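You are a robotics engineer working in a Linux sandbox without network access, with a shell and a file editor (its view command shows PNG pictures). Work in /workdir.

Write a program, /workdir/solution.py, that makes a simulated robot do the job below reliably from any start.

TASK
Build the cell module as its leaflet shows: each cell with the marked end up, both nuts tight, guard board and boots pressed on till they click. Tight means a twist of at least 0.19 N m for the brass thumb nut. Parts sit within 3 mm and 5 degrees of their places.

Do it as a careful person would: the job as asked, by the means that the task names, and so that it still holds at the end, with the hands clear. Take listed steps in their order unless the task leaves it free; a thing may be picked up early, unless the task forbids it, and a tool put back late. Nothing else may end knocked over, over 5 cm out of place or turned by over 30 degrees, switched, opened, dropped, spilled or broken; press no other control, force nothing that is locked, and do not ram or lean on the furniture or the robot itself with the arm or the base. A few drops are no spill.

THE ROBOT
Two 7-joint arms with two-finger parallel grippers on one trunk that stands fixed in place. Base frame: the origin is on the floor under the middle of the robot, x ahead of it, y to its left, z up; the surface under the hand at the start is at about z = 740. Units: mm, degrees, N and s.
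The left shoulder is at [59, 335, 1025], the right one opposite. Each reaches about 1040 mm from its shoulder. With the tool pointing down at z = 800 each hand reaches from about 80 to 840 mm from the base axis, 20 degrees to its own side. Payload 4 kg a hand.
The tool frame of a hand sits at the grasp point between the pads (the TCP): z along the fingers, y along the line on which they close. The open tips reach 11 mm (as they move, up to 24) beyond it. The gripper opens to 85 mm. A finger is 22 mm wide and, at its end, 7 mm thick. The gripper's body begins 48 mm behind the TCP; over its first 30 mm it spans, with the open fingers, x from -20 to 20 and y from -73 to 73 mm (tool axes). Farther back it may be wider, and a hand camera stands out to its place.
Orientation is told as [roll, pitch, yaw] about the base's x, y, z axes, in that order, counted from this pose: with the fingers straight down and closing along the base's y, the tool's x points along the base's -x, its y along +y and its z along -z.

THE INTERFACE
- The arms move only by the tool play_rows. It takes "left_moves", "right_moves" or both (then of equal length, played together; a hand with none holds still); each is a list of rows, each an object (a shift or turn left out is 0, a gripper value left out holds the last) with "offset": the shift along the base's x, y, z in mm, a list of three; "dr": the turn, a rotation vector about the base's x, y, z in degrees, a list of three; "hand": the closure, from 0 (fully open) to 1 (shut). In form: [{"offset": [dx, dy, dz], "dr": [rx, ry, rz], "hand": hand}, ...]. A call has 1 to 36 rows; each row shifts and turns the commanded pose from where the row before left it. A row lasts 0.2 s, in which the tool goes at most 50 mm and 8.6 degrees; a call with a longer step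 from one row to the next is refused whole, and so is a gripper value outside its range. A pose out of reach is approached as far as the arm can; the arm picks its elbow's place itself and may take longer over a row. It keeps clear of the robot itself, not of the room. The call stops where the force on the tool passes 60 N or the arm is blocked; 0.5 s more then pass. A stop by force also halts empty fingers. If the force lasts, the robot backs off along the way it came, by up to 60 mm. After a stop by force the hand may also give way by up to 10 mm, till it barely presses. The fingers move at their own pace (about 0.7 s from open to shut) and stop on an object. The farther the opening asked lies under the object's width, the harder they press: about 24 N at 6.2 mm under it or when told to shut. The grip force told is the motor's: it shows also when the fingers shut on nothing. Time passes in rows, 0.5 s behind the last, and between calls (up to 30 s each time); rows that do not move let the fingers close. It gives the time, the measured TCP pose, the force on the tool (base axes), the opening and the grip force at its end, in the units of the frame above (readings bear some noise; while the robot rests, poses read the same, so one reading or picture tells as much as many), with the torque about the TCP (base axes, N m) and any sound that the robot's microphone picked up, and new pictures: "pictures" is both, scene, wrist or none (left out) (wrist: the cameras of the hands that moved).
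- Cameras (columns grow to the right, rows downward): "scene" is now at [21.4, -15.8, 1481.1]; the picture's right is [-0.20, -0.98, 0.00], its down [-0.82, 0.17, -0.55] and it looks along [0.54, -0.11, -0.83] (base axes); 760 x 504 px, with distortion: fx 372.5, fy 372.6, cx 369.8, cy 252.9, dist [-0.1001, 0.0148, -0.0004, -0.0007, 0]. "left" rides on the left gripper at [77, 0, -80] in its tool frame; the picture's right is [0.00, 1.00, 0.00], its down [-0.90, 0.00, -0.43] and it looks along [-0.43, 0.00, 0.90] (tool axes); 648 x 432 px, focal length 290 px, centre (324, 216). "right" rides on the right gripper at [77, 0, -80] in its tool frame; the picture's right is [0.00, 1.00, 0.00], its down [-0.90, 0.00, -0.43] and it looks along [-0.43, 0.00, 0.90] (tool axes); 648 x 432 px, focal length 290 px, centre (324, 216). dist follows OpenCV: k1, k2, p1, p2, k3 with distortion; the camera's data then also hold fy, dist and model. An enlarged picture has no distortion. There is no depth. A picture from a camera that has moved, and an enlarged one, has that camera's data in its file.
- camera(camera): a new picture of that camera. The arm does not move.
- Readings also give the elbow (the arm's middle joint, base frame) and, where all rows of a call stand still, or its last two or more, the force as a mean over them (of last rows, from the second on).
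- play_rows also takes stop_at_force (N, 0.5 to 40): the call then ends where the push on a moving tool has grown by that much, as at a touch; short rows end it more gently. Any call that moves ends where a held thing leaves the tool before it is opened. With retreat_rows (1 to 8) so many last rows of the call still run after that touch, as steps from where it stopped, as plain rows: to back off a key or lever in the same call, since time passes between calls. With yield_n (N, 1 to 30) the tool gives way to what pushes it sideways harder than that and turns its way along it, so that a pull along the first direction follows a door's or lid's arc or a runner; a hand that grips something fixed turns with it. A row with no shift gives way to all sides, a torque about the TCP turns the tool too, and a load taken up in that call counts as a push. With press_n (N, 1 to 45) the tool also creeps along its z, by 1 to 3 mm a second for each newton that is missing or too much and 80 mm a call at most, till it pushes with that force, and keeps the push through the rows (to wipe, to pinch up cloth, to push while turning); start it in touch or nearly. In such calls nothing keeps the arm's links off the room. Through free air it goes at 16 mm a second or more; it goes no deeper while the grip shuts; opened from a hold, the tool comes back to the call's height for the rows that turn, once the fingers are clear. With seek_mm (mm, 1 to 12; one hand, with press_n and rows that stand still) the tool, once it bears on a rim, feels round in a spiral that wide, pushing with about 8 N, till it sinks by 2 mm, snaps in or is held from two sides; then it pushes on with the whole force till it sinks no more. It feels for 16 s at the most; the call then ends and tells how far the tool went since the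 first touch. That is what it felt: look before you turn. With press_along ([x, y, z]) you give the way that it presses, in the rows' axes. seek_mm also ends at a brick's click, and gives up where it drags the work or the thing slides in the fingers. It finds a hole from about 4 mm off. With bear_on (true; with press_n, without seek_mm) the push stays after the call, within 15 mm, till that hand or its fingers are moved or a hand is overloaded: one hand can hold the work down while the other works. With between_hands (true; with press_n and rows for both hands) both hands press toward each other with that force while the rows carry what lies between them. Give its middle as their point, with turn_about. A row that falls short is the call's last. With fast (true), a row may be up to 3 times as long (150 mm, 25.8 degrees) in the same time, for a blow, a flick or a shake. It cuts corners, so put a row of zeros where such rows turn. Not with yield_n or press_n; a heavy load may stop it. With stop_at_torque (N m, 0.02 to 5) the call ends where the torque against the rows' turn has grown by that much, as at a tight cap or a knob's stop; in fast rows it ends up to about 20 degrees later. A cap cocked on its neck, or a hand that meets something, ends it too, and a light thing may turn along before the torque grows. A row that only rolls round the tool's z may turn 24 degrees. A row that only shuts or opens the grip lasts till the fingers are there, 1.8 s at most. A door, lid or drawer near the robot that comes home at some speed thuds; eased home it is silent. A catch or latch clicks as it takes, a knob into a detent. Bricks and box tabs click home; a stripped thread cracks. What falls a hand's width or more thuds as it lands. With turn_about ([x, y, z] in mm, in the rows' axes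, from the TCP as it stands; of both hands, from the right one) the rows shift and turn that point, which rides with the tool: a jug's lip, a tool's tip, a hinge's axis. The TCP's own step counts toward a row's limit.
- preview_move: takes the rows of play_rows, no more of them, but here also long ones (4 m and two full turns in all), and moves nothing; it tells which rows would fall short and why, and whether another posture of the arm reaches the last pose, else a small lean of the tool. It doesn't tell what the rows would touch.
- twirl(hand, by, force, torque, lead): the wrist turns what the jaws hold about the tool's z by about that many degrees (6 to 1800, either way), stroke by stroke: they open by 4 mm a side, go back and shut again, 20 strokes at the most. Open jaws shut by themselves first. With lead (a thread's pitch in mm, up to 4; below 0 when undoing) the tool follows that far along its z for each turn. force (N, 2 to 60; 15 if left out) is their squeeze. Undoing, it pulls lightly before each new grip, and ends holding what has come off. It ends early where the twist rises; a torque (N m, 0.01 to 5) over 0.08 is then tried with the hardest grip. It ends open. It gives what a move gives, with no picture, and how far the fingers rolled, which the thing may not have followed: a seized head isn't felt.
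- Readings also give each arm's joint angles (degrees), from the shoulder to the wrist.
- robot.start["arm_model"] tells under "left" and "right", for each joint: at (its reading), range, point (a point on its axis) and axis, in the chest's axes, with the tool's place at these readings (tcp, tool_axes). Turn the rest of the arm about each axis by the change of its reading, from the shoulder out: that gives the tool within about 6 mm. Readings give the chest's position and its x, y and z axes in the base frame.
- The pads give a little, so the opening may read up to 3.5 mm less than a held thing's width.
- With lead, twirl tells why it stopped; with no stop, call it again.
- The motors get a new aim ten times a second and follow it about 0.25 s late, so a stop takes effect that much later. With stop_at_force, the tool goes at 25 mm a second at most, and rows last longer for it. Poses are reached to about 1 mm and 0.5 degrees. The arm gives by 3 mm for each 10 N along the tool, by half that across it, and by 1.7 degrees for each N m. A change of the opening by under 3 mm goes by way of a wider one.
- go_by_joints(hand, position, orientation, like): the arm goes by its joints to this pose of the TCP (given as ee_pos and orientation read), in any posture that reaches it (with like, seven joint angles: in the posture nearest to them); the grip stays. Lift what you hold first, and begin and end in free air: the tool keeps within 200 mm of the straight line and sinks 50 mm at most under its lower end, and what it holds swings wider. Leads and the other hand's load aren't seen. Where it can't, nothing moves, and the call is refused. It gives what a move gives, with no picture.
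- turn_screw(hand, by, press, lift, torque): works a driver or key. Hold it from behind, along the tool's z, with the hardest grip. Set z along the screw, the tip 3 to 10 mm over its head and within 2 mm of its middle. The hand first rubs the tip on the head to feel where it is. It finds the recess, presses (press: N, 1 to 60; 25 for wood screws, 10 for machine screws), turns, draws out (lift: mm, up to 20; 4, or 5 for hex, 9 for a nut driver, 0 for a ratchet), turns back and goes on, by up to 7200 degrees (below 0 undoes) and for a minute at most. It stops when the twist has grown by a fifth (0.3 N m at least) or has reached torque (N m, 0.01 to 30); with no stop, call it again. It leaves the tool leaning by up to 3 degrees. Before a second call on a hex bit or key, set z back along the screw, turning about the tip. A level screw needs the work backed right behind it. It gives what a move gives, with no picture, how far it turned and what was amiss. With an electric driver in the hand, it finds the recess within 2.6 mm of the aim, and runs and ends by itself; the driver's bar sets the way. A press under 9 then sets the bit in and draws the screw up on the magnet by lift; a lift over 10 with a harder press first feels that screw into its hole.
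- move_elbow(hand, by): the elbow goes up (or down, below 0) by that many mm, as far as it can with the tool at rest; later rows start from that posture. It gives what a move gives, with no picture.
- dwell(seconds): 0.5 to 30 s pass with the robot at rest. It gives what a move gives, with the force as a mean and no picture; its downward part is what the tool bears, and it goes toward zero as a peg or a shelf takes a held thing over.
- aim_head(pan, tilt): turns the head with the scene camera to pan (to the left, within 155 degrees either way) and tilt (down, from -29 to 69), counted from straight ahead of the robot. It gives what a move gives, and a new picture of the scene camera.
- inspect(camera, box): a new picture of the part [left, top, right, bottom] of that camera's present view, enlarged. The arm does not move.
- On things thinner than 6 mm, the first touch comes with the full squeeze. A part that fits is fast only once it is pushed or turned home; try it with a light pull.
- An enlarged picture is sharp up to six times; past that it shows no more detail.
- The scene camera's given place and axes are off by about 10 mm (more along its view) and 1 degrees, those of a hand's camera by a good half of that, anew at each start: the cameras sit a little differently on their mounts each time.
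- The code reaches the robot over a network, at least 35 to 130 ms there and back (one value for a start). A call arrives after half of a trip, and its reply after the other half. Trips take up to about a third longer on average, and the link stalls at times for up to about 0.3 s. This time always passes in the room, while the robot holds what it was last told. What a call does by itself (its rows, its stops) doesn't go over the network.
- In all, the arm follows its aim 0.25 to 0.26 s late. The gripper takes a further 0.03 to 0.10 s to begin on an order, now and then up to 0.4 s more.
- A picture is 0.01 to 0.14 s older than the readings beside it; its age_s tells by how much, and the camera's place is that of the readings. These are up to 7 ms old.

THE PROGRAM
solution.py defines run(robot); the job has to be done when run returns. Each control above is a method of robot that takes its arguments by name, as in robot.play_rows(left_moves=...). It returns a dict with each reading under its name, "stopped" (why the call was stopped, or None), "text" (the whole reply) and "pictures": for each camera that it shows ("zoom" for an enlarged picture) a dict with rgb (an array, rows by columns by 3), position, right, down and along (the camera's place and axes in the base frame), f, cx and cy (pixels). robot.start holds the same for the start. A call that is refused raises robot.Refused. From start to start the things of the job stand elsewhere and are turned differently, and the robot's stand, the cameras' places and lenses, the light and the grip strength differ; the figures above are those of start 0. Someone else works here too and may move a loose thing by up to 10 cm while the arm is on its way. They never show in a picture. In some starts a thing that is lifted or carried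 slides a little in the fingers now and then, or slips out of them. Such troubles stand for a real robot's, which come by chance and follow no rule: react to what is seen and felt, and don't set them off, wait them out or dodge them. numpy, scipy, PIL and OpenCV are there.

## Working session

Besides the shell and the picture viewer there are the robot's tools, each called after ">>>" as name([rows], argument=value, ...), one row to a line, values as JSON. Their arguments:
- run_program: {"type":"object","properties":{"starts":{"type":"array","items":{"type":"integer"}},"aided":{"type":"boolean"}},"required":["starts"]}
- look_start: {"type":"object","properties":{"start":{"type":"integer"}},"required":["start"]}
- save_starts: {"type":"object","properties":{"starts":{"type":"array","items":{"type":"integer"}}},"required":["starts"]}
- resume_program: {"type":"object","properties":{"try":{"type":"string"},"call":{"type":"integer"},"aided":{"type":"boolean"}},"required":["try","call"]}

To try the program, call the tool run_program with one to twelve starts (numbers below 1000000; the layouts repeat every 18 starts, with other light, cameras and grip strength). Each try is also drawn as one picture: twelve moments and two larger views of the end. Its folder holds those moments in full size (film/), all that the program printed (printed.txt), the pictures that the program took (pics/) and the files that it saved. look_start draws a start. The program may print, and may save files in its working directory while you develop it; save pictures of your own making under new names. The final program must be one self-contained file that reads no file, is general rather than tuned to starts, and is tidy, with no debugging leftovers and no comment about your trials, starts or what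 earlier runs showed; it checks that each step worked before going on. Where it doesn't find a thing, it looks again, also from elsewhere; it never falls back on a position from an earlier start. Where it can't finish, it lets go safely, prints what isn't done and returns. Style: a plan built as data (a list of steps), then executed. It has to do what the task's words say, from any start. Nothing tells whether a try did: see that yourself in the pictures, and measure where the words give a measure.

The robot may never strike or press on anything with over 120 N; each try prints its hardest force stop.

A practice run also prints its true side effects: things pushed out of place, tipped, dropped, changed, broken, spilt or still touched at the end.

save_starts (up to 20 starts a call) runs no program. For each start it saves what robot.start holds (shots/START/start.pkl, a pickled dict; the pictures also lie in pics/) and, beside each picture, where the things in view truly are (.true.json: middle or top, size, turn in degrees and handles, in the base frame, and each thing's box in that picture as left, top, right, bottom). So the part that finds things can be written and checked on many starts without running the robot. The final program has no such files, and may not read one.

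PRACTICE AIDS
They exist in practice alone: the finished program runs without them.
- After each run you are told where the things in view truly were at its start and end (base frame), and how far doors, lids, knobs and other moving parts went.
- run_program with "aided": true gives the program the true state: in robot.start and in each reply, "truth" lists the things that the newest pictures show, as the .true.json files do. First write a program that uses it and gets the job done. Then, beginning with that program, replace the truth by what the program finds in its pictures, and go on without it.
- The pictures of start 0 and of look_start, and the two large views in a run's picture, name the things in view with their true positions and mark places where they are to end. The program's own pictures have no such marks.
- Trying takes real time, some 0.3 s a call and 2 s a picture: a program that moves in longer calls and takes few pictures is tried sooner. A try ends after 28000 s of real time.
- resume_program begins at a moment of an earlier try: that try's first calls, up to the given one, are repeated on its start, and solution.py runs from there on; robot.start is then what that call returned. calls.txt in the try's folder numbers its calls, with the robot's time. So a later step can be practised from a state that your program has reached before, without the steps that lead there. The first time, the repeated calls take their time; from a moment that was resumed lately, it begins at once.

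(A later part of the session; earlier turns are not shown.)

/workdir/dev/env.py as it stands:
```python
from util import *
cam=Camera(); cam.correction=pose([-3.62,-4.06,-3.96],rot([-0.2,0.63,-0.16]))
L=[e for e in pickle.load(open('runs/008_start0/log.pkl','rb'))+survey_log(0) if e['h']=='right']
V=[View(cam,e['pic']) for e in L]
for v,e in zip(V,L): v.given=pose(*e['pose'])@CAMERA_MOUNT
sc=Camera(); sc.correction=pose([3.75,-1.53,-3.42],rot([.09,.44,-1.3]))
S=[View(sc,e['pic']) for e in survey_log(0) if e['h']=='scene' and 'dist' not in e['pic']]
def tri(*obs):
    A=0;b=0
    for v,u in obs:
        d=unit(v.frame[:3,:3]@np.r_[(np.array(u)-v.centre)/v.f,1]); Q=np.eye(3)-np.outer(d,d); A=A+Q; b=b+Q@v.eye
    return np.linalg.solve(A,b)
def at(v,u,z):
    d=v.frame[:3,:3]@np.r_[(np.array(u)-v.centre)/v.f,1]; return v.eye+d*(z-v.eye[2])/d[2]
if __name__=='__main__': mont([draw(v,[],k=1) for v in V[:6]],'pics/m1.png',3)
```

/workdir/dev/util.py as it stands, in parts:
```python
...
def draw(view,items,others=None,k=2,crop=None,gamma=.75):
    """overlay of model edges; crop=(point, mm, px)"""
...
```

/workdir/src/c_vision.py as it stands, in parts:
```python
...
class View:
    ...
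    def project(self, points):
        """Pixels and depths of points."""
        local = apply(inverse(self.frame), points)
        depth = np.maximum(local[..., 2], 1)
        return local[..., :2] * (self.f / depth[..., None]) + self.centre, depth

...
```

View /workdir/pics/m1.png

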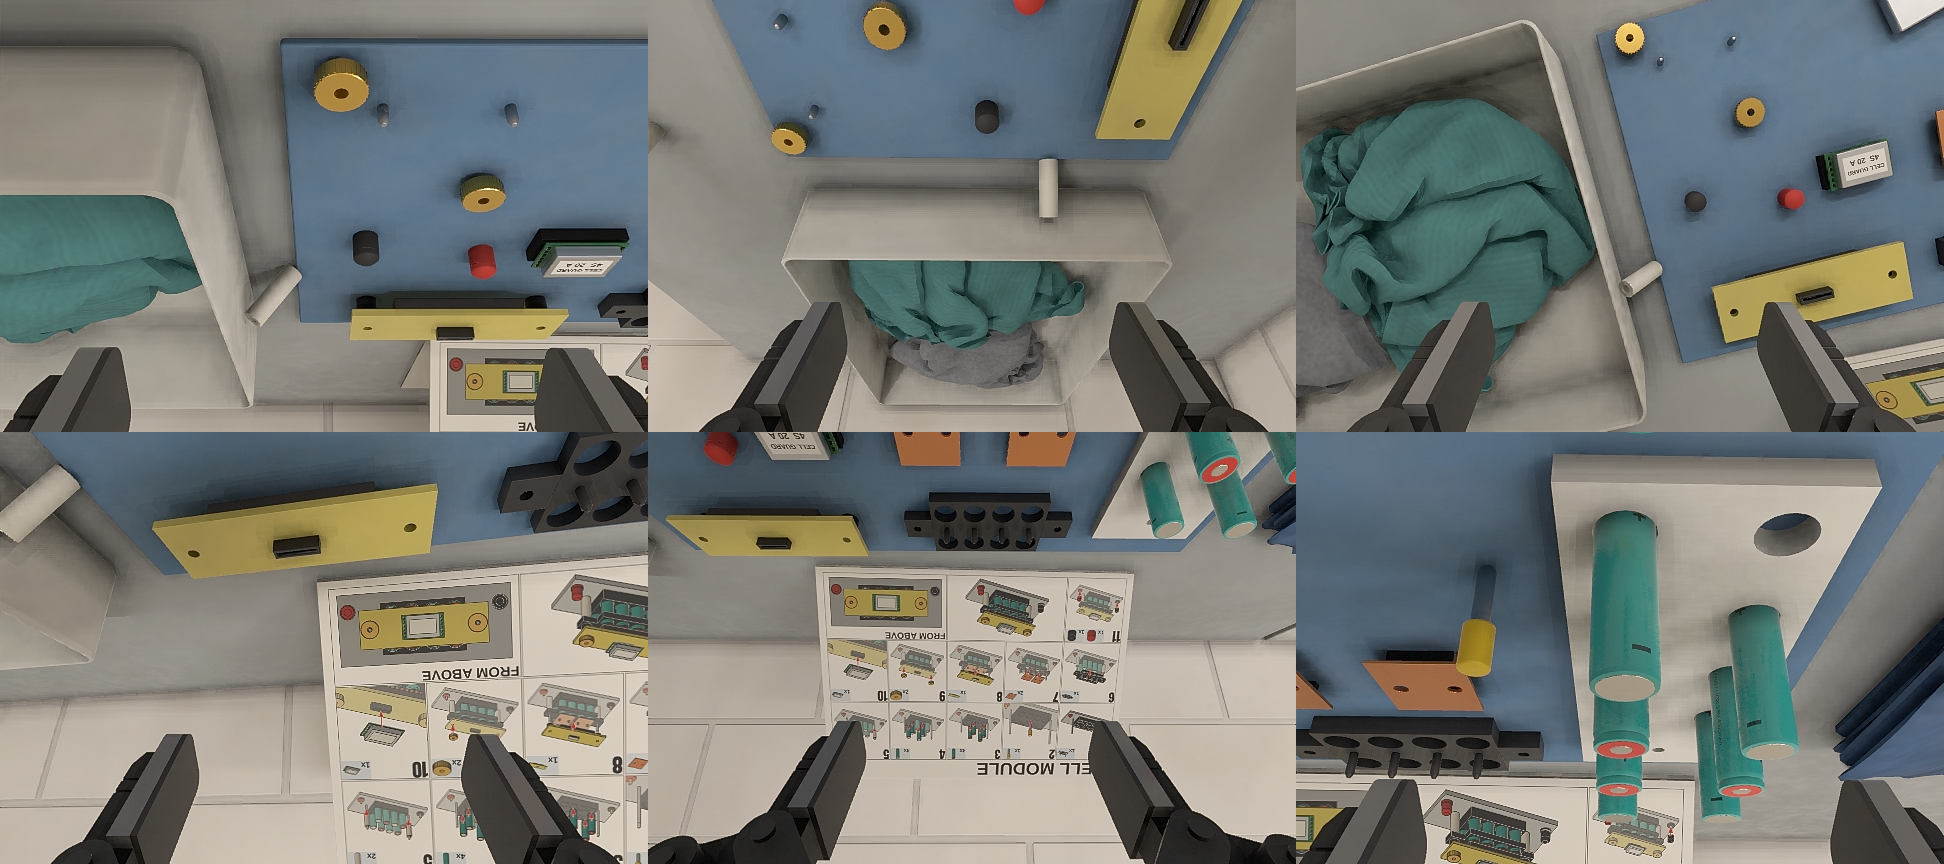

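```bash
cd /workdir; cat > dev/env2.py <<'E'
from env import *
print('mat',at(V[0],(281,44),746),at(V[0],(300,322),746),at(V[4],(534,119),746),at(V[2],(302,34),746),at(V[2],(387,362),746))
print('bin rim',tri((V[0],(172,200)),(V[1],(137,262)),(V[2],(232,22))),tri((V[0],(252,405)),(V[1],(521,263)),(V[2],(348,420))),'foot',at(V[1],(300,189),740),at(V[1],(450,191),740),at(V[0],(100,45),740),at(V[0],(222,160),740))
for z in (825,830,835,840): print(z,at(V[1],(300,260),z),at(V[2],(297,195),z),at(V[0],(100,194),z),at(V[2],(120,55),z),at(V[1],(320,405),z))
print('leaflet',tri((V[3],(318,150)),(V[4],(168,134))),at(V[4],(485,139),744),'line',tri((V[3],(336,252)),(V[4],(180,208))),tri((V[3],(340,398)),(V[4],(182,271))))
print('tray',at(V[5],(257,22),746),at(V[5],(576,27),746),[at(V[5],(256,49),z) for z in (758,760,762)],at(V[5],(585,54),760),at(V[4],(444,106),760),at(V[5],(491,103),760))
print('pins',tri((V[0],(383,125)),(V[1],(164,117)),(V[2],(364,63))),tri((V[0],(514,125)),(V[1],(129,24)),(V[2],(438,41))))
print('foam',at(V[0],(540,229),746),at(V[0],(626,229),746),at(V[5],(92,218),746),at(V[5],(160,220),746))
for s in S:
    print(s.project(np.array([[832,-177,744],[832,160,744],[1000,-177,940]]))[0].tolist())
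cv2.imwrite('pics/m1.png',np.hstack([draw(S[0],[],k=1),draw(S[2],[],k=1)]))
E
python3 dev/env2.py
```

```text
mat [ 459.5  -329.11  746.  ] [ 788.11 -329.42  746.  ] [787.86 251.31 746.  ] [ 461.39 -327.5   746.  ] [ 788.5  -328.88  746.  ]
bin rim [ 467.96 -371.51  825.14] [ 783.28 -370.62  824.03] foot [ 597.71 -374.43  740.  ] [ 743.37 -375.58  740.  ] [ 465.49 -413.02  740.  ] [ 551.7  -368.97  740.  ]
825 [ 601.12 -368.29  825.  ] [ 596.47 -361.93  825.  ] [ 462.91 -395.31  825.  ] [ 465.86 -458.25  825.  ] [ 620.25 -836.07  825.  ]
830 [ 601.57 -360.57  830.  ] [ 596.19 -361.32  830.  ] [ 455.62 -392.    830.  ] [ 467.91 -455.93  830.  ] [ 620.13 -814.29  830.  ]
835 [ 602.03 -352.85  835.  ] [ 595.91 -360.72  835.  ] [ 448.33 -388.7   835.  ] [ 469.96 -453.61  835.  ] [ 620.01 -792.52  835.  ]
840 [ 602.48 -345.13  840.  ] [ 595.64 -360.12  840.  ] [ 441.04 -385.39  840.  ] [ 472.   -451.29  840.  ] [ 619.89 -770.74  840.  ]
leaflet [ 823.46 -201.77  744.68] [833.32 214.77 744.  ] line [ 872.79 -194.22  825.9 ] [ 859.67 -182.58  929.47]
tray [487.43 127.07 746.  ] [487.45 227.65 746.  ] [array([487.04, 127.51, 758.  ]), array([485.07, 127.79, 760.  ]), array([483.1 , 128.08, 762.  ])] [485.11 226.46 760.  ] [747.91 126.87 760.  ] [507.82 204.24 760.  ]
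pins [ 501.97 -280.6   756.81] [ 501.67 -214.27  756.78]
foam [ 621.16 -160.22  746.  ] [ 621.37 -100.77  746.  ] [615.22  33.7  746.  ] [616.54  67.47 746.  ]
[[913.3361468962174, 237.27390307001878], [458.3502341914396, 245.6211562471889], [913.327092370569, -123.47082232066742]]
[[910.8337967066562, -262.02976824340703], [460.95243799632243, -253.77616412955595], [910.8248437650651, -618.727245406075]]
[[154.9956768583052, 237.45316880733364], [-298.9693250475838, 245.78169217183995], [154.98664264946817, -122.48210693774888]]
[[153.61713395525757, -261.5884173196612], [-295.6145542466924, -253.34673217750526], [153.60819394254648, -617.7707901623996]]
```

```bash
cd /workdir && ls -la . src dev runs && wc -l src/*.py dev/*.py
```

```text
.:
total 48
drwxr-xr-x  8 agent agent 4096 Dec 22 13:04 .
drwxr-xr-x 22 root  root  4096 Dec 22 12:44 ..
-rwxr-xr-x  1 agent agent   49 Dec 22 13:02 build.sh
drwxr-xr-x  2 agent agent 4096 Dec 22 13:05 dev
-rw-r--r--  1 agent agent  826 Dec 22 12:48 mont.py
drwxr-xr-x  2 agent agent 4096 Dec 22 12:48 pics
drwxr-xr-x 25 agent agent 4096 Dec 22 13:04 runs
drwxr-xr-x 20 agent agent 4096 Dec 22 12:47 shots
-rw-r--r--  1 agent agent 3729 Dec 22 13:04 solution.py
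drwxr-xr-x  2 agent agent 4096 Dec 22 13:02 src
drwxr-xr-x  3 agent agent 4096 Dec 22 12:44 start0

dev:
total 84
drwxr-xr-x 2 agent agent  4096 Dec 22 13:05 .
drwxr-xr-x 8 agent agent  4096 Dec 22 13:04 ..
-rw-r--r-- 1 agent agent  2866 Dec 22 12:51 ba0.py
-rw-r--r-- 1 agent agent  2150 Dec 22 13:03 dims.pkl
-rw-r--r-- 1 agent agent  2186 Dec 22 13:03 dims.py
-rw-r--r-- 1 agent agent   140 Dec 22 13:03 ed.py
-rw-r--r-- 1 agent agent   829 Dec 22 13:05 env.py
-rw-r--r-- 1 agent agent  1253 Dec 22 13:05 env2.py
-rw-r--r-- 1 agent agent  1371 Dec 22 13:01 grip.py
-rw-r--r-- 1 agent agent  1828 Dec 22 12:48 h0.py
-rw-r--r-- 1 agent agent 21361 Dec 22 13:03 lib.py
-rw-r--r-- 1 agent agent   925 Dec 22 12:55 odd.py
-rw-r--r-- 1 agent agent   388 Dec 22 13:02 ov.py
-rw-r--r-- 1 agent agent  1063 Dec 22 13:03 pv.py
-rw-r--r-- 1 agent agent  1409 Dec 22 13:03 pv2.py
-rw-r--r-- 1 agent agent  1685 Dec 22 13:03 util.py

runs:
total 100
drwxr-xr-x 25 agent agent 4096 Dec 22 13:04 .
drwxr-xr-x  8 agent agent 4096 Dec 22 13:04 ..
drwxr-xr-x  4 agent agent 4096 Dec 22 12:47 002_start0
drwxr-xr-x  4 agent agent 4096 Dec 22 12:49 003_start0
drwxr-xr-x  4 agent agent 4096 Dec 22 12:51 004_start7
drwxr-xr-x  4 agent agent 4096 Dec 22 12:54 005_start0
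drwxr-xr-x  4 agent agent 4096 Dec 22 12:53 005_start1
drwxr-xr-x  4 agent agent 4096 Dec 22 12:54 005_start10
drwxr-xr-x  4 agent agent 4096 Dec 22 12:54 005_start11
drwxr-xr-x  4 agent agent 4096 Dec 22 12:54 005_start2
drwxr-xr-x  4 agent agent 4096 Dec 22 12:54 005_start3
drwxr-xr-x  4 agent agent 4096 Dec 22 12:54 005_start4
drwxr-xr-x  4 agent agent 4096 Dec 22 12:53 005_start5
drwxr-xr-x  4 agent agent 4096 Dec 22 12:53 005_start6
drwxr-xr-x  4 agent agent 4096 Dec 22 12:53 005_start7
drwxr-xr-x  4 agent agent 4096 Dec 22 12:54 005_start8
drwxr-xr-x  4 agent agent 4096 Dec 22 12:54 005_start9
drwxr-xr-x  4 agent agent 4096 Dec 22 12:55 006_start12
drwxr-xr-x  4 agent agent 4096 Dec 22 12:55 006_start13
drwxr-xr-x  4 agent agent 4096 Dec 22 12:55 006_start14
drwxr-xr-x  4 agent agent 4096 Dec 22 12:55 006_start15
drwxr-xr-x  4 agent agent 4096 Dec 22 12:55 006_start16
drwxr-xr-x  4 agent agent 4096 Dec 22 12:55 006_start17
drwxr-xr-x  4 agent agent 4096 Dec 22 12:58 007_start0
drwxr-xr-x  4 agent agent 4096 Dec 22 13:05 008_start0

src:
total 36
drwxr-xr-x 2 agent agent  4096 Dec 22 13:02 .
drwxr-xr-x 8 agent agent  4096 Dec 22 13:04 ..
-rw-r--r-- 1 agent agent 10049 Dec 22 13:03 a_geom.py
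-rw-r--r-- 1 agent agent  2076 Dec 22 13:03 b_models.py
-rw-r--r-- 1 agent agent  9236 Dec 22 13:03 c_vision.py
  226 src/a_geom.py
   38 src/b_models.py
  178 src/c_vision.py
   48 dev/ba0.py
   29 dev/dims.py
    5 dev/ed.py
   15 dev/env.py
   11 dev/env2.py
   22 dev/grip.py
   34 dev/h0.py
  442 dev/lib.py
   14 dev/odd.py
    7 dev/ov.py
   16 dev/pv.py
   23 dev/pv2.py
   29 dev/util.py
 1137 total
```

```bash
cd /workdir && cat src/a_geom.py src/b_models.py
```

```text
"""Builds the cell module of the leaflet with two arms.

The hand cameras survey the table and are calibrated on what they see. Every part is a model
of boxes and cylinders that is found by its colours and fitted to the edges in the pictures.
PLAN lists the leaflet's steps; each one is picked, measured in the hand, fitted by feel and checked.
Units: mm, degrees, N, s. A pose is a 4 x 4 matrix in the robot's base frame.
"""
import itertools
from collections import namedtuple
from functools import cached_property, lru_cache

import cv2
import numpy as np
from scipy import ndimage
from scipy.optimize import least_squares
from scipy.spatial.transform import Rotation

# ---------------------------------------------------------------- geometry

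X, Y, Z = np.eye(3)


def rot(vector):
    """Rotation matrices from rotation vectors in degrees."""
    return Rotation.from_rotvec(np.asarray(vector, float), degrees=True).as_matrix()


def rotvec(matrix):
    return Rotation.from_matrix(matrix).as_rotvec(degrees=True)


def pose(position=(0, 0, 0), axes=np.eye(3)):
    position, axes = np.asarray(position, float), np.asarray(axes, float)
    result = np.zeros(np.broadcast_shapes(position.shape[:-1], axes.shape[:-2]) + (4, 4))
    result[..., :3, :3], result[..., :3, 3], result[..., 3, 3] = axes, position, 1
    return result


def inverse(frame):
    axes = np.swapaxes(frame[..., :3, :3], -1, -2)
    return pose(-(axes @ frame[..., :3, 3:])[..., 0], axes)


def shifted(frame, offset):
    return pose(frame[..., :3, 3] + offset, frame[..., :3, :3])


def apply(frame, points):
    """Points of a frame (or of a stack of frames) in the frame's parent."""
    origin = frame[:3, 3] if frame.ndim == 2 else frame[..., None, :3, 3]
    return np.asarray(points) @ np.swapaxes(frame[..., :3, :3], -1, -2) + origin


def dot(a, b):
    return np.einsum('...i,...i->...', a, b)


def length(vector):
    return np.sqrt(dot(vector, vector))


def unit(vector):
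    return vector / (length(vector)[..., None] + 1e-9)


def angle(a, b):
    return np.degrees(np.arccos(np.clip(dot(unit(a), unit(b)), -1, 1)))


def swing(a, b):
    """The smallest rotation that turns direction a into direction b."""
    return rot(unit(np.cross(a, b) + 1e-7 * X) * angle(a, b)[..., None])


def gap(a, b):
    """Distance and angle between two poses."""
    return length(a[:3, 3] - b[:3, 3]), length(rotvec(a[:3, :3] @ b[:3, :3].T))


class Solids:
    """A set of boxes and cylinders, for clearances and lines of sight."""

    def __init__(self, frames, halves, rounds):
        self.frames = np.reshape(frames, (-1, 4, 4))
        self.halves = np.reshape(halves, (-1, 3))
        self.rounds = np.asarray(rounds, bool)

    @staticmethod
    def union(sets):
        sets = list(sets) + [Solids([], [], [])]
        return Solids(*(np.concatenate([getattr(s, name) for s in sets]) for name in ('frames', 'halves', 'rounds')))

    def moved(self, frame):
        return Solids(frame @ self.frames, self.halves, self.rounds)

    def grown(self, margin):
        return Solids(self.frames, self.halves + margin, self.rounds)

    def near(self, points, radius):
        keep = self.distances(np.reshape(points, (-1, 3))).min(axis=1) < radius
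        return Solids(self.frames[keep], self.halves[keep], self.rounds[keep])

    def distances(self, points):
        """Signed distance from each solid (rows) to each point (columns)."""
        local = np.abs(apply(inverse(self.frames), points))
        local[self.rounds, :, 0] = length(local[self.rounds, :, :2])
        local[self.rounds, :, 1] = 0
        local -= self.halves[:, None]
        deepest = np.maximum(np.maximum(local[..., 0], local[..., 1]), local[..., 2])
        return length(np.maximum(local, 0)) + np.minimum(deepest, 0)

    def distance(self, points):
        return self.distances(np.reshape(points, (-1, 3))).min(axis=0, initial=999).reshape(np.shape(points)[:-1])

    def hides(self, points, eye):
        """Whether a solid lies between each point and the eye."""
        back = inverse(self.frames)
        start = apply(back, points)
        ray = apply(back, eye[None]) - start + 1e-9
        half = np.maximum(self.halves - 0.25, 0.01)[:, None]
        a, b = (-half - start) / ray, (half - start) / ray
        enter, leave = np.minimum(a, b).max(axis=2), np.maximum(a, b).min(axis=2)
        square = dot(ray[..., :2], ray[..., :2])
        middle = -dot(start[..., :2], ray[..., :2]) / square
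        chord = np.sqrt(np.maximum(middle ** 2 - (dot(start[..., :2], start[..., :2]) - half[..., 0] ** 2) / square, 0))
        chord[~self.rounds] = np.inf
        enter, leave = np.maximum(enter, middle - chord), np.minimum(leave, middle + chord)
        return (np.maximum(enter, 0) < np.minimum(leave, 1)).any(axis=0)


Shape = namedtuple('Shape', 'centre half round colour dome')


def box(size_x, size_y, bottom, top, colour=None, x=0, y=0):
    """A box; with no height, a rectangle that is drawn on a face."""
    return Shape(np.array([x, y, (bottom + top) / 2]), np.array([size_x, size_y, top - bottom]) / 2, False, colour, 0)


def rod(diameter, bottom, top, colour=None, x=0, y=0, dome=0):
    """An upright cylinder, its top rim rounded by dome; with no height, a hole or disc that is drawn on a face."""
    return box(diameter, diameter, bottom, top, colour, x, y)._replace(round=True, dome=dome)


def spread(half, step):
    count = max(1, int(round(2 * half / step)))
    return ((np.arange(count) + 0.5) / count * 2 - 1) * half


def ring(radius, step):
    turns = spread(np.pi, min(step / radius, np.pi / 4))
    return np.stack([np.cos(turns), np.sin(turns), 0 * turns], axis=1)


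def shape_edges(shape, step):
    """Rows of (point, tangent, normals of the two faces, radius if the edge is a rounded one)."""
    centre, half = shape.centre, shape.half
    ends = (1, -1) if half[2] else (1,)
    if shape.round:
        for end, out in itertools.product(ends, ring(half[0], step)):
            dome = shape.dome * (end > 0)
            yield (centre + out * (half[0] - dome) + Z * end * (half[2] - dome), np.cross(Z, out),
                   Z * end, out if half[2] else Z, dome)
        for side, z in itertools.product(ends if half[2] else (), spread(half[2] - shape.dome / 2, step)):
            yield centre + Z * (z - shape.dome / 2), Z * side, Z, -Z, half[0]
        return
    for along, first, second in ((X, Z, Y), (Y, Z, X), (Z, X, Y))[:3 if half[2] else 2]:
        for a, b, t in itertools.product(ends, (1, -1), spread(half @ along, step)):
            yield centre + along * t + (first * a + second * b) * half, along, first * a, second * b if half[2] else Z, 0


def shape_skin(shape, step):
    """Rows of (point, normal) all over a shape."""
    centre, half = shape.centre, shape.half
    for normal, first, second in ((Z, X, Y), (X, Y, Z), (Y, Z, X))[:1 if shape.round or not half[2] else 3]:
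        for side, a, b in itertools.product((1, -1) if half[2] else (1,), spread(half @ first, step),
                                            spread(half @ second, step)):
            if not shape.round or np.hypot(a, b) < half[0] - 0.5:
                yield centre + normal * side * half + first * a + second * b, normal * side
    if shape.round and half[2]:
        for out, z in itertools.product(ring(half[0], step), spread(half[2], step)):
            yield centre + out * half[0] + Z * z, out


class Model:
    """A part's shapes, with samples of its visible edges and of its coloured skin. z is up when it is built in."""

    def __init__(self, shapes, step):
        self.shapes = shapes
        solid = [s for s in shapes if s.half[2]]
        self.solids = Solids([pose(s.centre) for s in solid], [s.half for s in solid], [s.round for s in solid])
        self.round = all(s.round for s in shapes)
        self.height = max(s.centre[2] + s.half[2] for s in solid)
        self.middle = Z * self.height / 2
        self._sample_edges(step)
        self._sample_skin(1.6 * step)
        self.radius = length(self.hull - self.middle).max()

    def _sample_edges(self, step):
        rows = [(*row, index) for index, shape in enumerate(self.shapes) for row in shape_edges(shape, step)]
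        point, tangent, first, second, limb, owner = map(np.array, zip(*rows))
        beside, over, across = (self.solids.distance(point + 0.2 * (a * first + b * second)) < 0
                                for a, b in ((1, -1), (-1, 1), (1, 1)))
        seam = (limb == 0) & (dot(first, second) == 0) & ((beside ^ over) & ~across | beside & over)
        self.points, self.tangents, self.firsts, self.seconds, self.limbs, self.owners = (
            column[~seam] for column in (point, tangent, first, second, limb, owner))
        self.hull = self.points + self.limbs[:, None] * unit(self.firsts + self.seconds)

    def _sample_skin(self, step):
        rows = []
        for index, shape in enumerate(self.shapes):
            later = [s for s in self.shapes[index + 1:] if not s.half[2]]
            marks = Solids([pose(s.centre) for s in later], [s.half for s in later], [s.round for s in later])
            point, normal = map(np.array, zip(*shape_skin(shape, step)))
            bare = (self.solids.distance(point + 0.2 * normal) > 0) & (marks.distance(point) > 0.3)
            rows += [(p, n, COLOURS.index(shape.colour)) for p, n in zip(point[bare], normal[bare])]
        self.skin, self.normals, self.colours = map(np.array, zip(*rows))

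    def outline(self, eye, pick=slice(None)):
        """The edge samples as seen from an eye (or a stack of eyes) in the model's frame, and which ones face it."""
        sight = eye[..., None, :] - self.points[pick]
        side = unit(np.cross(self.tangents[pick], sight))
        limb = self.limbs[pick] * np.where(dot(side, self.firsts[pick] + self.seconds[pick]) < 0, -1, 1)
        first, second = dot(sight, self.firsts[pick]) > 0, dot(sight, self.seconds[pick]) > 0
        return self.points[pick] + limb[..., None] * side, np.where(limb == 0, first | second, first ^ second)


# ---------------------------------------------------------------- the kit

COLOURS = [None, 'teal', 'red', 'yellow', 'brass', 'copper', 'green', 'black', 'white', 'grey', 'blue']
TABLE = 740
COLUMNS, ROWS, POSTS = (-42, -14, 14, 42), (-21, 21), (-72, 72)
SOCKETS = list(itertools.product(COLUMNS, ROWS))
TERMINALS = {'red': (101, -26), 'black': (-101, -26)}


def boot(colour):
    return Model([rod(18, 0, 20, colour, dome=2.5)], 2)


MODELS = {
    'base': Model([box(230, 100, 0, 10, 'grey'), box(112.5, 72, 10, 32, 'black'), rod(10, 32, 32)]
                  + [rod(23.8, 32, 32, None, x, y) for x, y in SOCKETS]
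                  + [rod(6, 10, 110, None, x, dome=2.9) for x in POSTS]
                  + [rod(21, 10, 14, colour, *at) for colour, at in TERMINALS.items()]
                  + [rod(6, 14, 30, None, *at, dome=2.9) for at in TERMINALS.values()], 4),
    'sensor': Model([rod(7, 0, 28), rod(12, 28, 46, 'yellow')], 1.5),
    'cell': Model([rod(21, 0, 70, 'teal'), rod(17.6, 70, 70, 'red'), rod(8.4, 70, 70)], 2.5),
    'sleeve': Model([rod(16, 0, 50, 'white'), rod(7, 50, 50)], 2),
    'holder': Model([box(113, 72, 0, 12, 'black'), box(168, 26, 0, 12, 'black')]
                    + [rod(6, 12, 29, 'black', x, dome=2.9) for x in COLUMNS]
                    + [rod(22, 12, 12, None, x, y) for x, y in SOCKETS]
                    + [rod(7, 12, 12, None, x) for x in POSTS], 4),
    'plate': Model([box(48, 56, 0, 2, 'copper')] + [rod(7.5, 2, 2, None, x) for x in (-14, 14)], 3),
    'cover': Model([box(172, 54, 20, 26, 'yellow'), box(30, 8, 26, 35, 'black')]
                   + [box(104, 14, 9, 20, 'black', 0, y) for y in (-20, 20)]
                   + [rod(17, 0, 20, 'black', x) for x in POSTS] + [rod(7.4, 26, 26, None, x) for x in POSTS], 4),
    'nut': Model([rod(15, 0, 4), rod(25, 4, 14, 'brass'), rod(6.2, 14, 14)], 2),
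    'board': Model([box(22, 3, 0, 8), box(56, 32, 8, 9.6, 'green'), box(44, 30, 9.6, 18, 'grey'),
                    box(36, 20, 18, 18, 'white')], 2.5),
    'red boot': boot('red'),
    'black boot': boot('black'),
}
```

```bash
cd /workdir && cat src/c_vision.py dev/h0.py dev/util.py dev/ed.py mont.py
```

```text
# ---------------------------------------------------------------- pictures

CAMERA_MOUNT = pose((77, 0, -80), rot(-25.5 * Y) @ rot(90 * Z))


class Item:
    """A thing on the table or in the module."""

    def __init__(self, kind, frame):
        self.kind, self.pose, self.model = kind, frame, MODELS[kind]

    @property
    def centre(self):
        return apply(self.pose, self.model.middle)

    @property
    def solids(self):
        return self.model.solids.moved(self.pose)


class Camera:
    """What is learnt about a camera: how it sits on its mount, and its colour cast."""

    def __init__(self):
        self.correction = np.eye(4)
        self.balance = np.ones(3, np.float32)


class View:
    """A picture with the place of its camera."""

    def __init__(self, camera, picture, opening=None):
        self.camera, self.rgb, self.opening = camera, picture['rgb'], opening
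        axes = Rotation.from_matrix(np.column_stack([picture[k] for k in ('right', 'down', 'along')])).as_matrix()
        self.given = pose(picture['position'], axes)
        self.f, self.centre = picture['f'], np.array([picture['cx'], picture['cy']]) - 0.5
        self.size = np.array(self.rgb.shape[1::-1])

    @property
    def frame(self):
        return self.given @ self.camera.correction

    @property
    def eye(self):
        return self.frame[:3, 3]

    def project(self, points):
        """Pixels and depths of points."""
        local = apply(inverse(self.frame), points)
        depth = np.maximum(local[..., 2], 1)
        return local[..., :2] * (self.f / depth[..., None]) + self.centre, depth

    def shows(self, pixels, margin=2):
        return ((pixels > margin) & (pixels < self.size - 1 - margin)).all(axis=-1)

    @cached_property
    def tones(self):
        """Log brightness and two colour differences: edges look alike in light and in shade."""
        logs = np.log(cv2.GaussianBlur(self.rgb.astype(np.float32), (0, 0), 0.7) + 25)
        return logs @ np.float32([[0.3, 0.5, 0.2], [0.8, -0.8, 0], [0.4, 0.4, -0.8]]).T


Matches = namedtuple('Matches', 'points normals errors weights samples')


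def match_edges(item, view, reach, others):
    """Looks across each visible edge of an item, up to reach mm, for the edge in the picture."""
    model, eye = item.model, view.eye
    local, facing = model.outline(apply(inverse(item.pose), eye))
    points = apply(item.pose, local)
    pixels, depth = view.project(points)
    samples = np.flatnonzero(facing & view.shows(pixels))
    if len(samples) < 8:
        return None
    sight = item.centre + unit(eye - item.centre) * np.arange(0, 300, 20)[:, None]
    in_the_way = Solids.union([item.solids, others.near(sight, model.radius + 12)])
    samples = samples[~in_the_way.hides(points[samples], eye)]
    if len(samples) < 8:
        return None
    points, pixels, depth = points[samples], pixels[samples], depth[samples]
    normals = unit(np.cross(model.tangents[samples] @ item.pose[:3, :3].T, points - eye))
    across = unit((normals @ view.frame[:3, :3])[:, :2])
    scale = dot(view.project(points + 0.1 * normals)[0] - pixels, across) / 0.1
    span = max(reach * np.median(scale), 2.0)
    steps = np.arange(-np.ceil(span) - 2, np.ceil(span) + 2.1, 0.5)
    line = pixels[:, None] + across[:, None] * steps[:, None]
    profile = sum(cv2.remap(view.tones, (line + side * across[:, None, ::-1] * [1, -1]).astype(np.float32), None,
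                            cv2.INTER_LINEAR, borderMode=cv2.BORDER_REPLICATE) for side in (-1.2, 0, 1.2)) / 3
    slope = length(profile[:, 2:] - profile[:, :-2])
    left, middle, right, steps = slope[:, :-2], slope[:, 1:-1], slope[:, 2:], steps[2:-2]
    merit = ((middle >= left) & (middle > right)) * middle / (middle + 0.08) * np.exp(-0.7 * (steps / span) ** 2)
    row, best = np.arange(len(samples)), merit.argmax(axis=1)
    left, middle, right = left[row, best], middle[row, best], right[row, best]
    found = steps[best] + 0.25 * np.clip((right - left) / np.maximum(2 * middle - left - right, 1e-6), -1, 1)
    weights = (merit[row, best] > 0) * middle ** 2 / (middle ** 2 + 0.025 ** 2)
    return Matches(points, normals * scale[:, None], found, weights, samples)


def refine(items, views, others, reaches=(3, 2, 1.2, 0.8), cameras=()):
    """Fits the poses of items, and the mounts of the given cameras, to the edges in the views."""
    size = 6 * (len(items) + len(cameras))
    for reach in reaches:
        blocks = []
        for (index, item), view in itertools.product(enumerate(items), views):
            found = match_edges(item, view, reach, others(item))
            if found is None:
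                continue
            rows = np.zeros((len(found.errors), size))
            rows[:, 6 * index:6 * index + 6] = np.hstack([found.normals, np.radians(np.cross(found.points - item.centre, found.normals))])
            if view.camera in cameras:
                at, axes = 6 * (len(items) + cameras.index(view.camera)), view.frame[:3, :3]
                rows[:, at:at + 6] = -np.hstack([found.normals @ axes, np.radians(np.cross(found.points - view.eye, found.normals)) @ axes])
            noise = np.hypot(0.5, 0.25 * reach * length(found.normals))
            blocks.append((rows / noise[:, None], found.errors / noise, found.weights))
        if not blocks:
            return
        rows, errors, weights = map(np.concatenate, zip(*blocks))
        step = np.zeros(size)
        for width in (3, 2, 1.5, 1):
            trust = weights / (1 + ((errors - rows @ step) / width) ** 2) ** 2
            step = np.linalg.solve(rows.T @ (rows * trust[:, None]) + 0.03 * np.eye(size), rows.T @ (errors * trust))
        for item, change in zip(items, step.reshape(-1, 6)):
            item.pose = pose(item.centre + change[:3], rot(change[3:])) @ shifted(item.pose, -item.centre)
        for camera, change in zip(cameras, step.reshape(-1, 6)[len(items):]):
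            camera.correction = camera.correction @ pose(change[:3], rot(change[3:]))


def table_features(view, middle):
    """Corner features of a view laid flat on the table: places there, descriptors and rays."""
    axes, scale = view.frame[:3, :3], 0.8
    corners = (np.array([[0, 0], [1, 0], [0, 1], [1, 1]]) * view.size - view.centre) / view.f
    rays = np.column_stack([corners, np.ones(4)]) @ axes.T
    ground = view.eye + rays * ((TABLE + 20 - view.eye[2]) / np.minimum(rays[:, 2:], -0.2))
    low, high = (np.clip(end, middle - 480, middle + 480) for end in (ground.min(axis=0), ground.max(axis=0)))
    to_ray = axes.T @ np.column_stack([X * scale, Y * scale, [low[0], low[1], TABLE + 20] - view.eye])
    to_pixel = np.array([[view.f, 0, view.centre[0]], [0, view.f, view.centre[1]], [0, 0, 1]]) @ to_ray
    grey = np.uint8(255 * (cv2.cvtColor(view.rgb, cv2.COLOR_RGB2GRAY) / 255) ** 0.7)
    size = tuple(int(side) + 16 for side in (high - low)[:2] / scale)
    flat, inside = (cv2.warpPerspective(image, to_pixel, size, flags=cv2.INTER_LINEAR | cv2.WARP_INVERSE_MAP, borderMode=mode)
                    for image, mode in ((grey, cv2.BORDER_REPLICATE), (np.ones_like(grey), cv2.BORDER_CONSTANT)))
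    sift = cv2.SIFT_create(contrastThreshold=0.015)
    spots = {(*k.pt, k.size, k.octave) for k in sift.detect(flat, cv2.erode(inside, np.ones((15, 15)))) if k.size < 20}
    spots, descriptors = sift.compute(flat, [cv2.KeyPoint(x, y, width, 0, 0, octave) for x, y, width, octave in sorted(spots)])
    spots = np.reshape([(k.pt[0] - 0.25, k.pt[1] - 0.25, 1) for k in spots], (-1, 3))
    return spots[:, :2] * scale + low[:2], descriptors, unit(spots @ to_ray.T)


def calibrate_mounts(views, middle):
    """Finds the camera corrections with which the rays to the same features meet."""
    cameras = list(dict.fromkeys(view.camera for view in views))
    features = [table_features(view, middle) for view in views]
    pairs = []
    for (i, a), (j, b) in itertools.combinations(enumerate(features), 2):
        if length(views[i].eye - views[j].eye) < 20 or min(len(a[0]), len(b[0])) < 2:
            continue
        close = np.uint8(length(a[0][:, None] - b[0]) < 70)
        for best in cv2.BFMatcher().knnMatch(a[1], b[1], 2, mask=close):
            if len(best) == 2 and best[0].distance < min(220, 0.75 * best[1].distance):
                pairs.append((i, j, a[2][best[0].queryIdx], b[2][best[0].trainIdx]))
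    first, second, first_ray, second_ray = map(np.array, zip(*pairs))
    given, owner = np.array([view.given for view in views]), [cameras.index(view.camera) for view in views]

    def corrections(values):
        return pose(values.reshape(-1, 6)[:, :3], rot(values.reshape(-1, 6)[:, 3:] / 10))

    def misses(values):
        frames = given @ corrections(values)[owner]
        a, b = frames[first], frames[second]
        normal = unit(np.cross(dot(a[:, :3, :3], first_ray[:, None]), dot(b[:, :3, :3], second_ray[:, None])))
        return np.append(dot(b[:, :3, 3] - a[:, :3, 3], normal), 0.02 * values)

    values = np.zeros(6 * len(cameras))
    for width in (5, 2, 1, 0.5, 0.25):
        values = least_squares(misses, values, loss='cauchy', f_scale=width, max_nfev=30).x
    for camera, correction in zip(cameras, corrections(values)):
        camera.correction = correction


import numpy as np, pickle, time, cv2
from scipy.spatial.transform import Rotation as Rot
R0=np.diag([-1.,1,-1])
def Rof(o): return Rot.from_euler('xyz',o,degrees=True).as_matrix()@R0
def rv(v): return Rot.from_rotvec(np.array(v,float),degrees=True).as_matrix()
class B:
    def __init__(s,robot):
        s.r=robot; s.last=robot.start; s.log=[]
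    def pose(s,h): return np.array(s.last[h+'_ee_pos'],float),Rof(s.last[h+'_orientation'])
    def rows(s,h,rows,**k):
        s.last=s.r.play_rows(**{h+'_moves':rows},**k); return s.last
    def go(s,h,p,R=None,hand=None,step=45,**k):
        p0,Ra=s.pose(h); R=Ra if R is None else R
        d=np.array(p,float)-p0; w=Rot.from_matrix(R@Ra.T).as_rotvec(degrees=True)
        n=int(max(1,np.ceil(np.linalg.norm(d)/step),np.ceil(np.linalg.norm(w)/8)))
        row={'offset':list(d/n),'dr':list(w/n)}
        if hand is not None: row['hand']=hand
        r=s.rows(h,[row]*n,**k)
        p1,R1=s.pose(h)
        print(h,'go',np.round(p,1),'err',np.round(p1-p,2),np.round(Rot.from_matrix(R1@R.T).as_rotvec(degrees=True),2),r['stopped'],r[h+'_joint angles'],r['time'])
        return r
    def look(s,h,t,dist,yaw,tilt,**k):
        # camera axis tilted by tilt from the vertical, heading yaw
        R=rv([0,0,yaw])@rv([0,25.5-tilt,0])@R0
        ax=R@np.array([-0.4305,0,0.9026])
        c=np.array(t)-dist*ax
        return s.go(h,c-R@np.array([77,0,-80.]),R,**k)
    def pic(s,h,z=None,c=(324,216)):
        if z is None: r=s.r.camera(camera=h); P=r['pictures'][h]
        else:
            r=s.r.inspect(camera=h,box=[int(c[0]-324/z),int(c[1]-216/z),int(c[0]+324/z),int(c[1]+216/z)]); P=r['pictures']['zoom']
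        s.log.append(dict(h=h,pic=P,pose=s.pose(h) if h!='scene' else None,truth=r.get('truth')))
        return r
    def save(s): pickle.dump(s.log,open('log.pkl','wb'))
import os
os.environ['OMP_NUM_THREADS']=os.environ['OPENBLAS_NUM_THREADS']='1'
import pickle,glob,sys,time,json
sys.path[:0]=['/workdir','/workdir/dev']
from lib import *
import lib
from mont import mont
cv2.setNumThreads(1)
np.set_printoptions(suppress=True,linewidth=200,precision=2)
def draw(view,items,others=None,k=2,crop=None,gamma=.75):
    """overlay of model edges; crop=(point, mm, px)"""
    im=(255*(view.rgb[:,:,::-1]/255.)**gamma).astype(np.uint8)
    if crop is None: A=np.array([[k,0,(k-1)/2],[0,k,(k-1)/2]],float); sz=tuple(int(v*k) for v in view.size)
    else:
        u,z=view.project(np.array(crop[0],float)); k=crop[2]/(crop[1]*view.f/z); A=np.array([[k,0,crop[2]/2-k*u[0]],[0,k,crop[2]/2-k*u[1]]]); sz=(crop[2],crop[2])
    im=cv2.warpAffine(im,A,sz,flags=cv2.INTER_CUBIC)
    for it in items:
        l,f=it.model.outline(apply(inverse(it.pose),view.eye)); P=apply(it.pose,l)[f]
        P=P[~(it.solids if others is None else Solids.union([it.solids,others(it)])).hides(P,view.eye)]
        for u in view.project(P)[0]@A[:,:2].T+A[:,2]:
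            if abs(u).max()<5000: cv2.circle(im,(int(u[0]*16),int(u[1]*16)),12,(255,0,255),-1,cv2.LINE_AA,4)
    return im
KIND={'module base':'base','temperature sensor':'sensor','teal cell':'cell','spacer sleeve':'sleeve','upper cell holder':'holder','copper bus plate':'plate','clamp cover':'cover'}
def survey_log(s): return pickle.load(open(glob.glob(f'/workdir/runs/00[56]_start{s}/log.pkl')[0],'rb'))
def truth(s):
    T={}
    for c in ('scene','left','right'):
        for t in json.load(open(f'/workdir/shots/{s}/pics/000_{c}.true.json'))['things']: T[(t['name'],tuple(t['centre']))]=t
    return list(T.values())
def sub(f,L):
    s=open(f).read()
    for a,b in L:
        assert s.count(a)==1,(s.count(a),a); s=s.replace(a,b)
    open(f,'w').write(s)
import sys,cv2,numpy as np
def mont(files,out,cols=2,scale=1.0,label=True):
    ims=[cv2.imread(f) if isinstance(f,str) else f for f in files]
    ims=[cv2.resize(i,None,fx=scale,fy=scale,interpolation=cv2.INTER_AREA if scale<1 else cv2.INTER_CUBIC) for i in ims]
    h=max(i.shape[0] for i in ims);w=max(i.shape[1] for i in ims)
    rows=(len(ims)+cols-1)//cols
    M=np.zeros((rows*h,cols*w,3),np.uint8)
    for k,i in enumerate(ims):
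        M[k//cols*h:k//cols*h+i.shape[0],k%cols*w:k%cols*w+i.shape[1]]=i
        if label and isinstance(files[k],str):
            p=files[k].split('/')
            cv2.putText(M,(p[1]+' ' if len(p)>2 else '')+p[-1][:-4],(k%cols*w+3,k//cols*h+12),0,0.45,(0,255,255),1)
    cv2.imwrite(out,M)
if __name__=='__main__':
    mont(sys.argv[4:],sys.argv[1],int(sys.argv[2]),float(sys.argv[3]))
```

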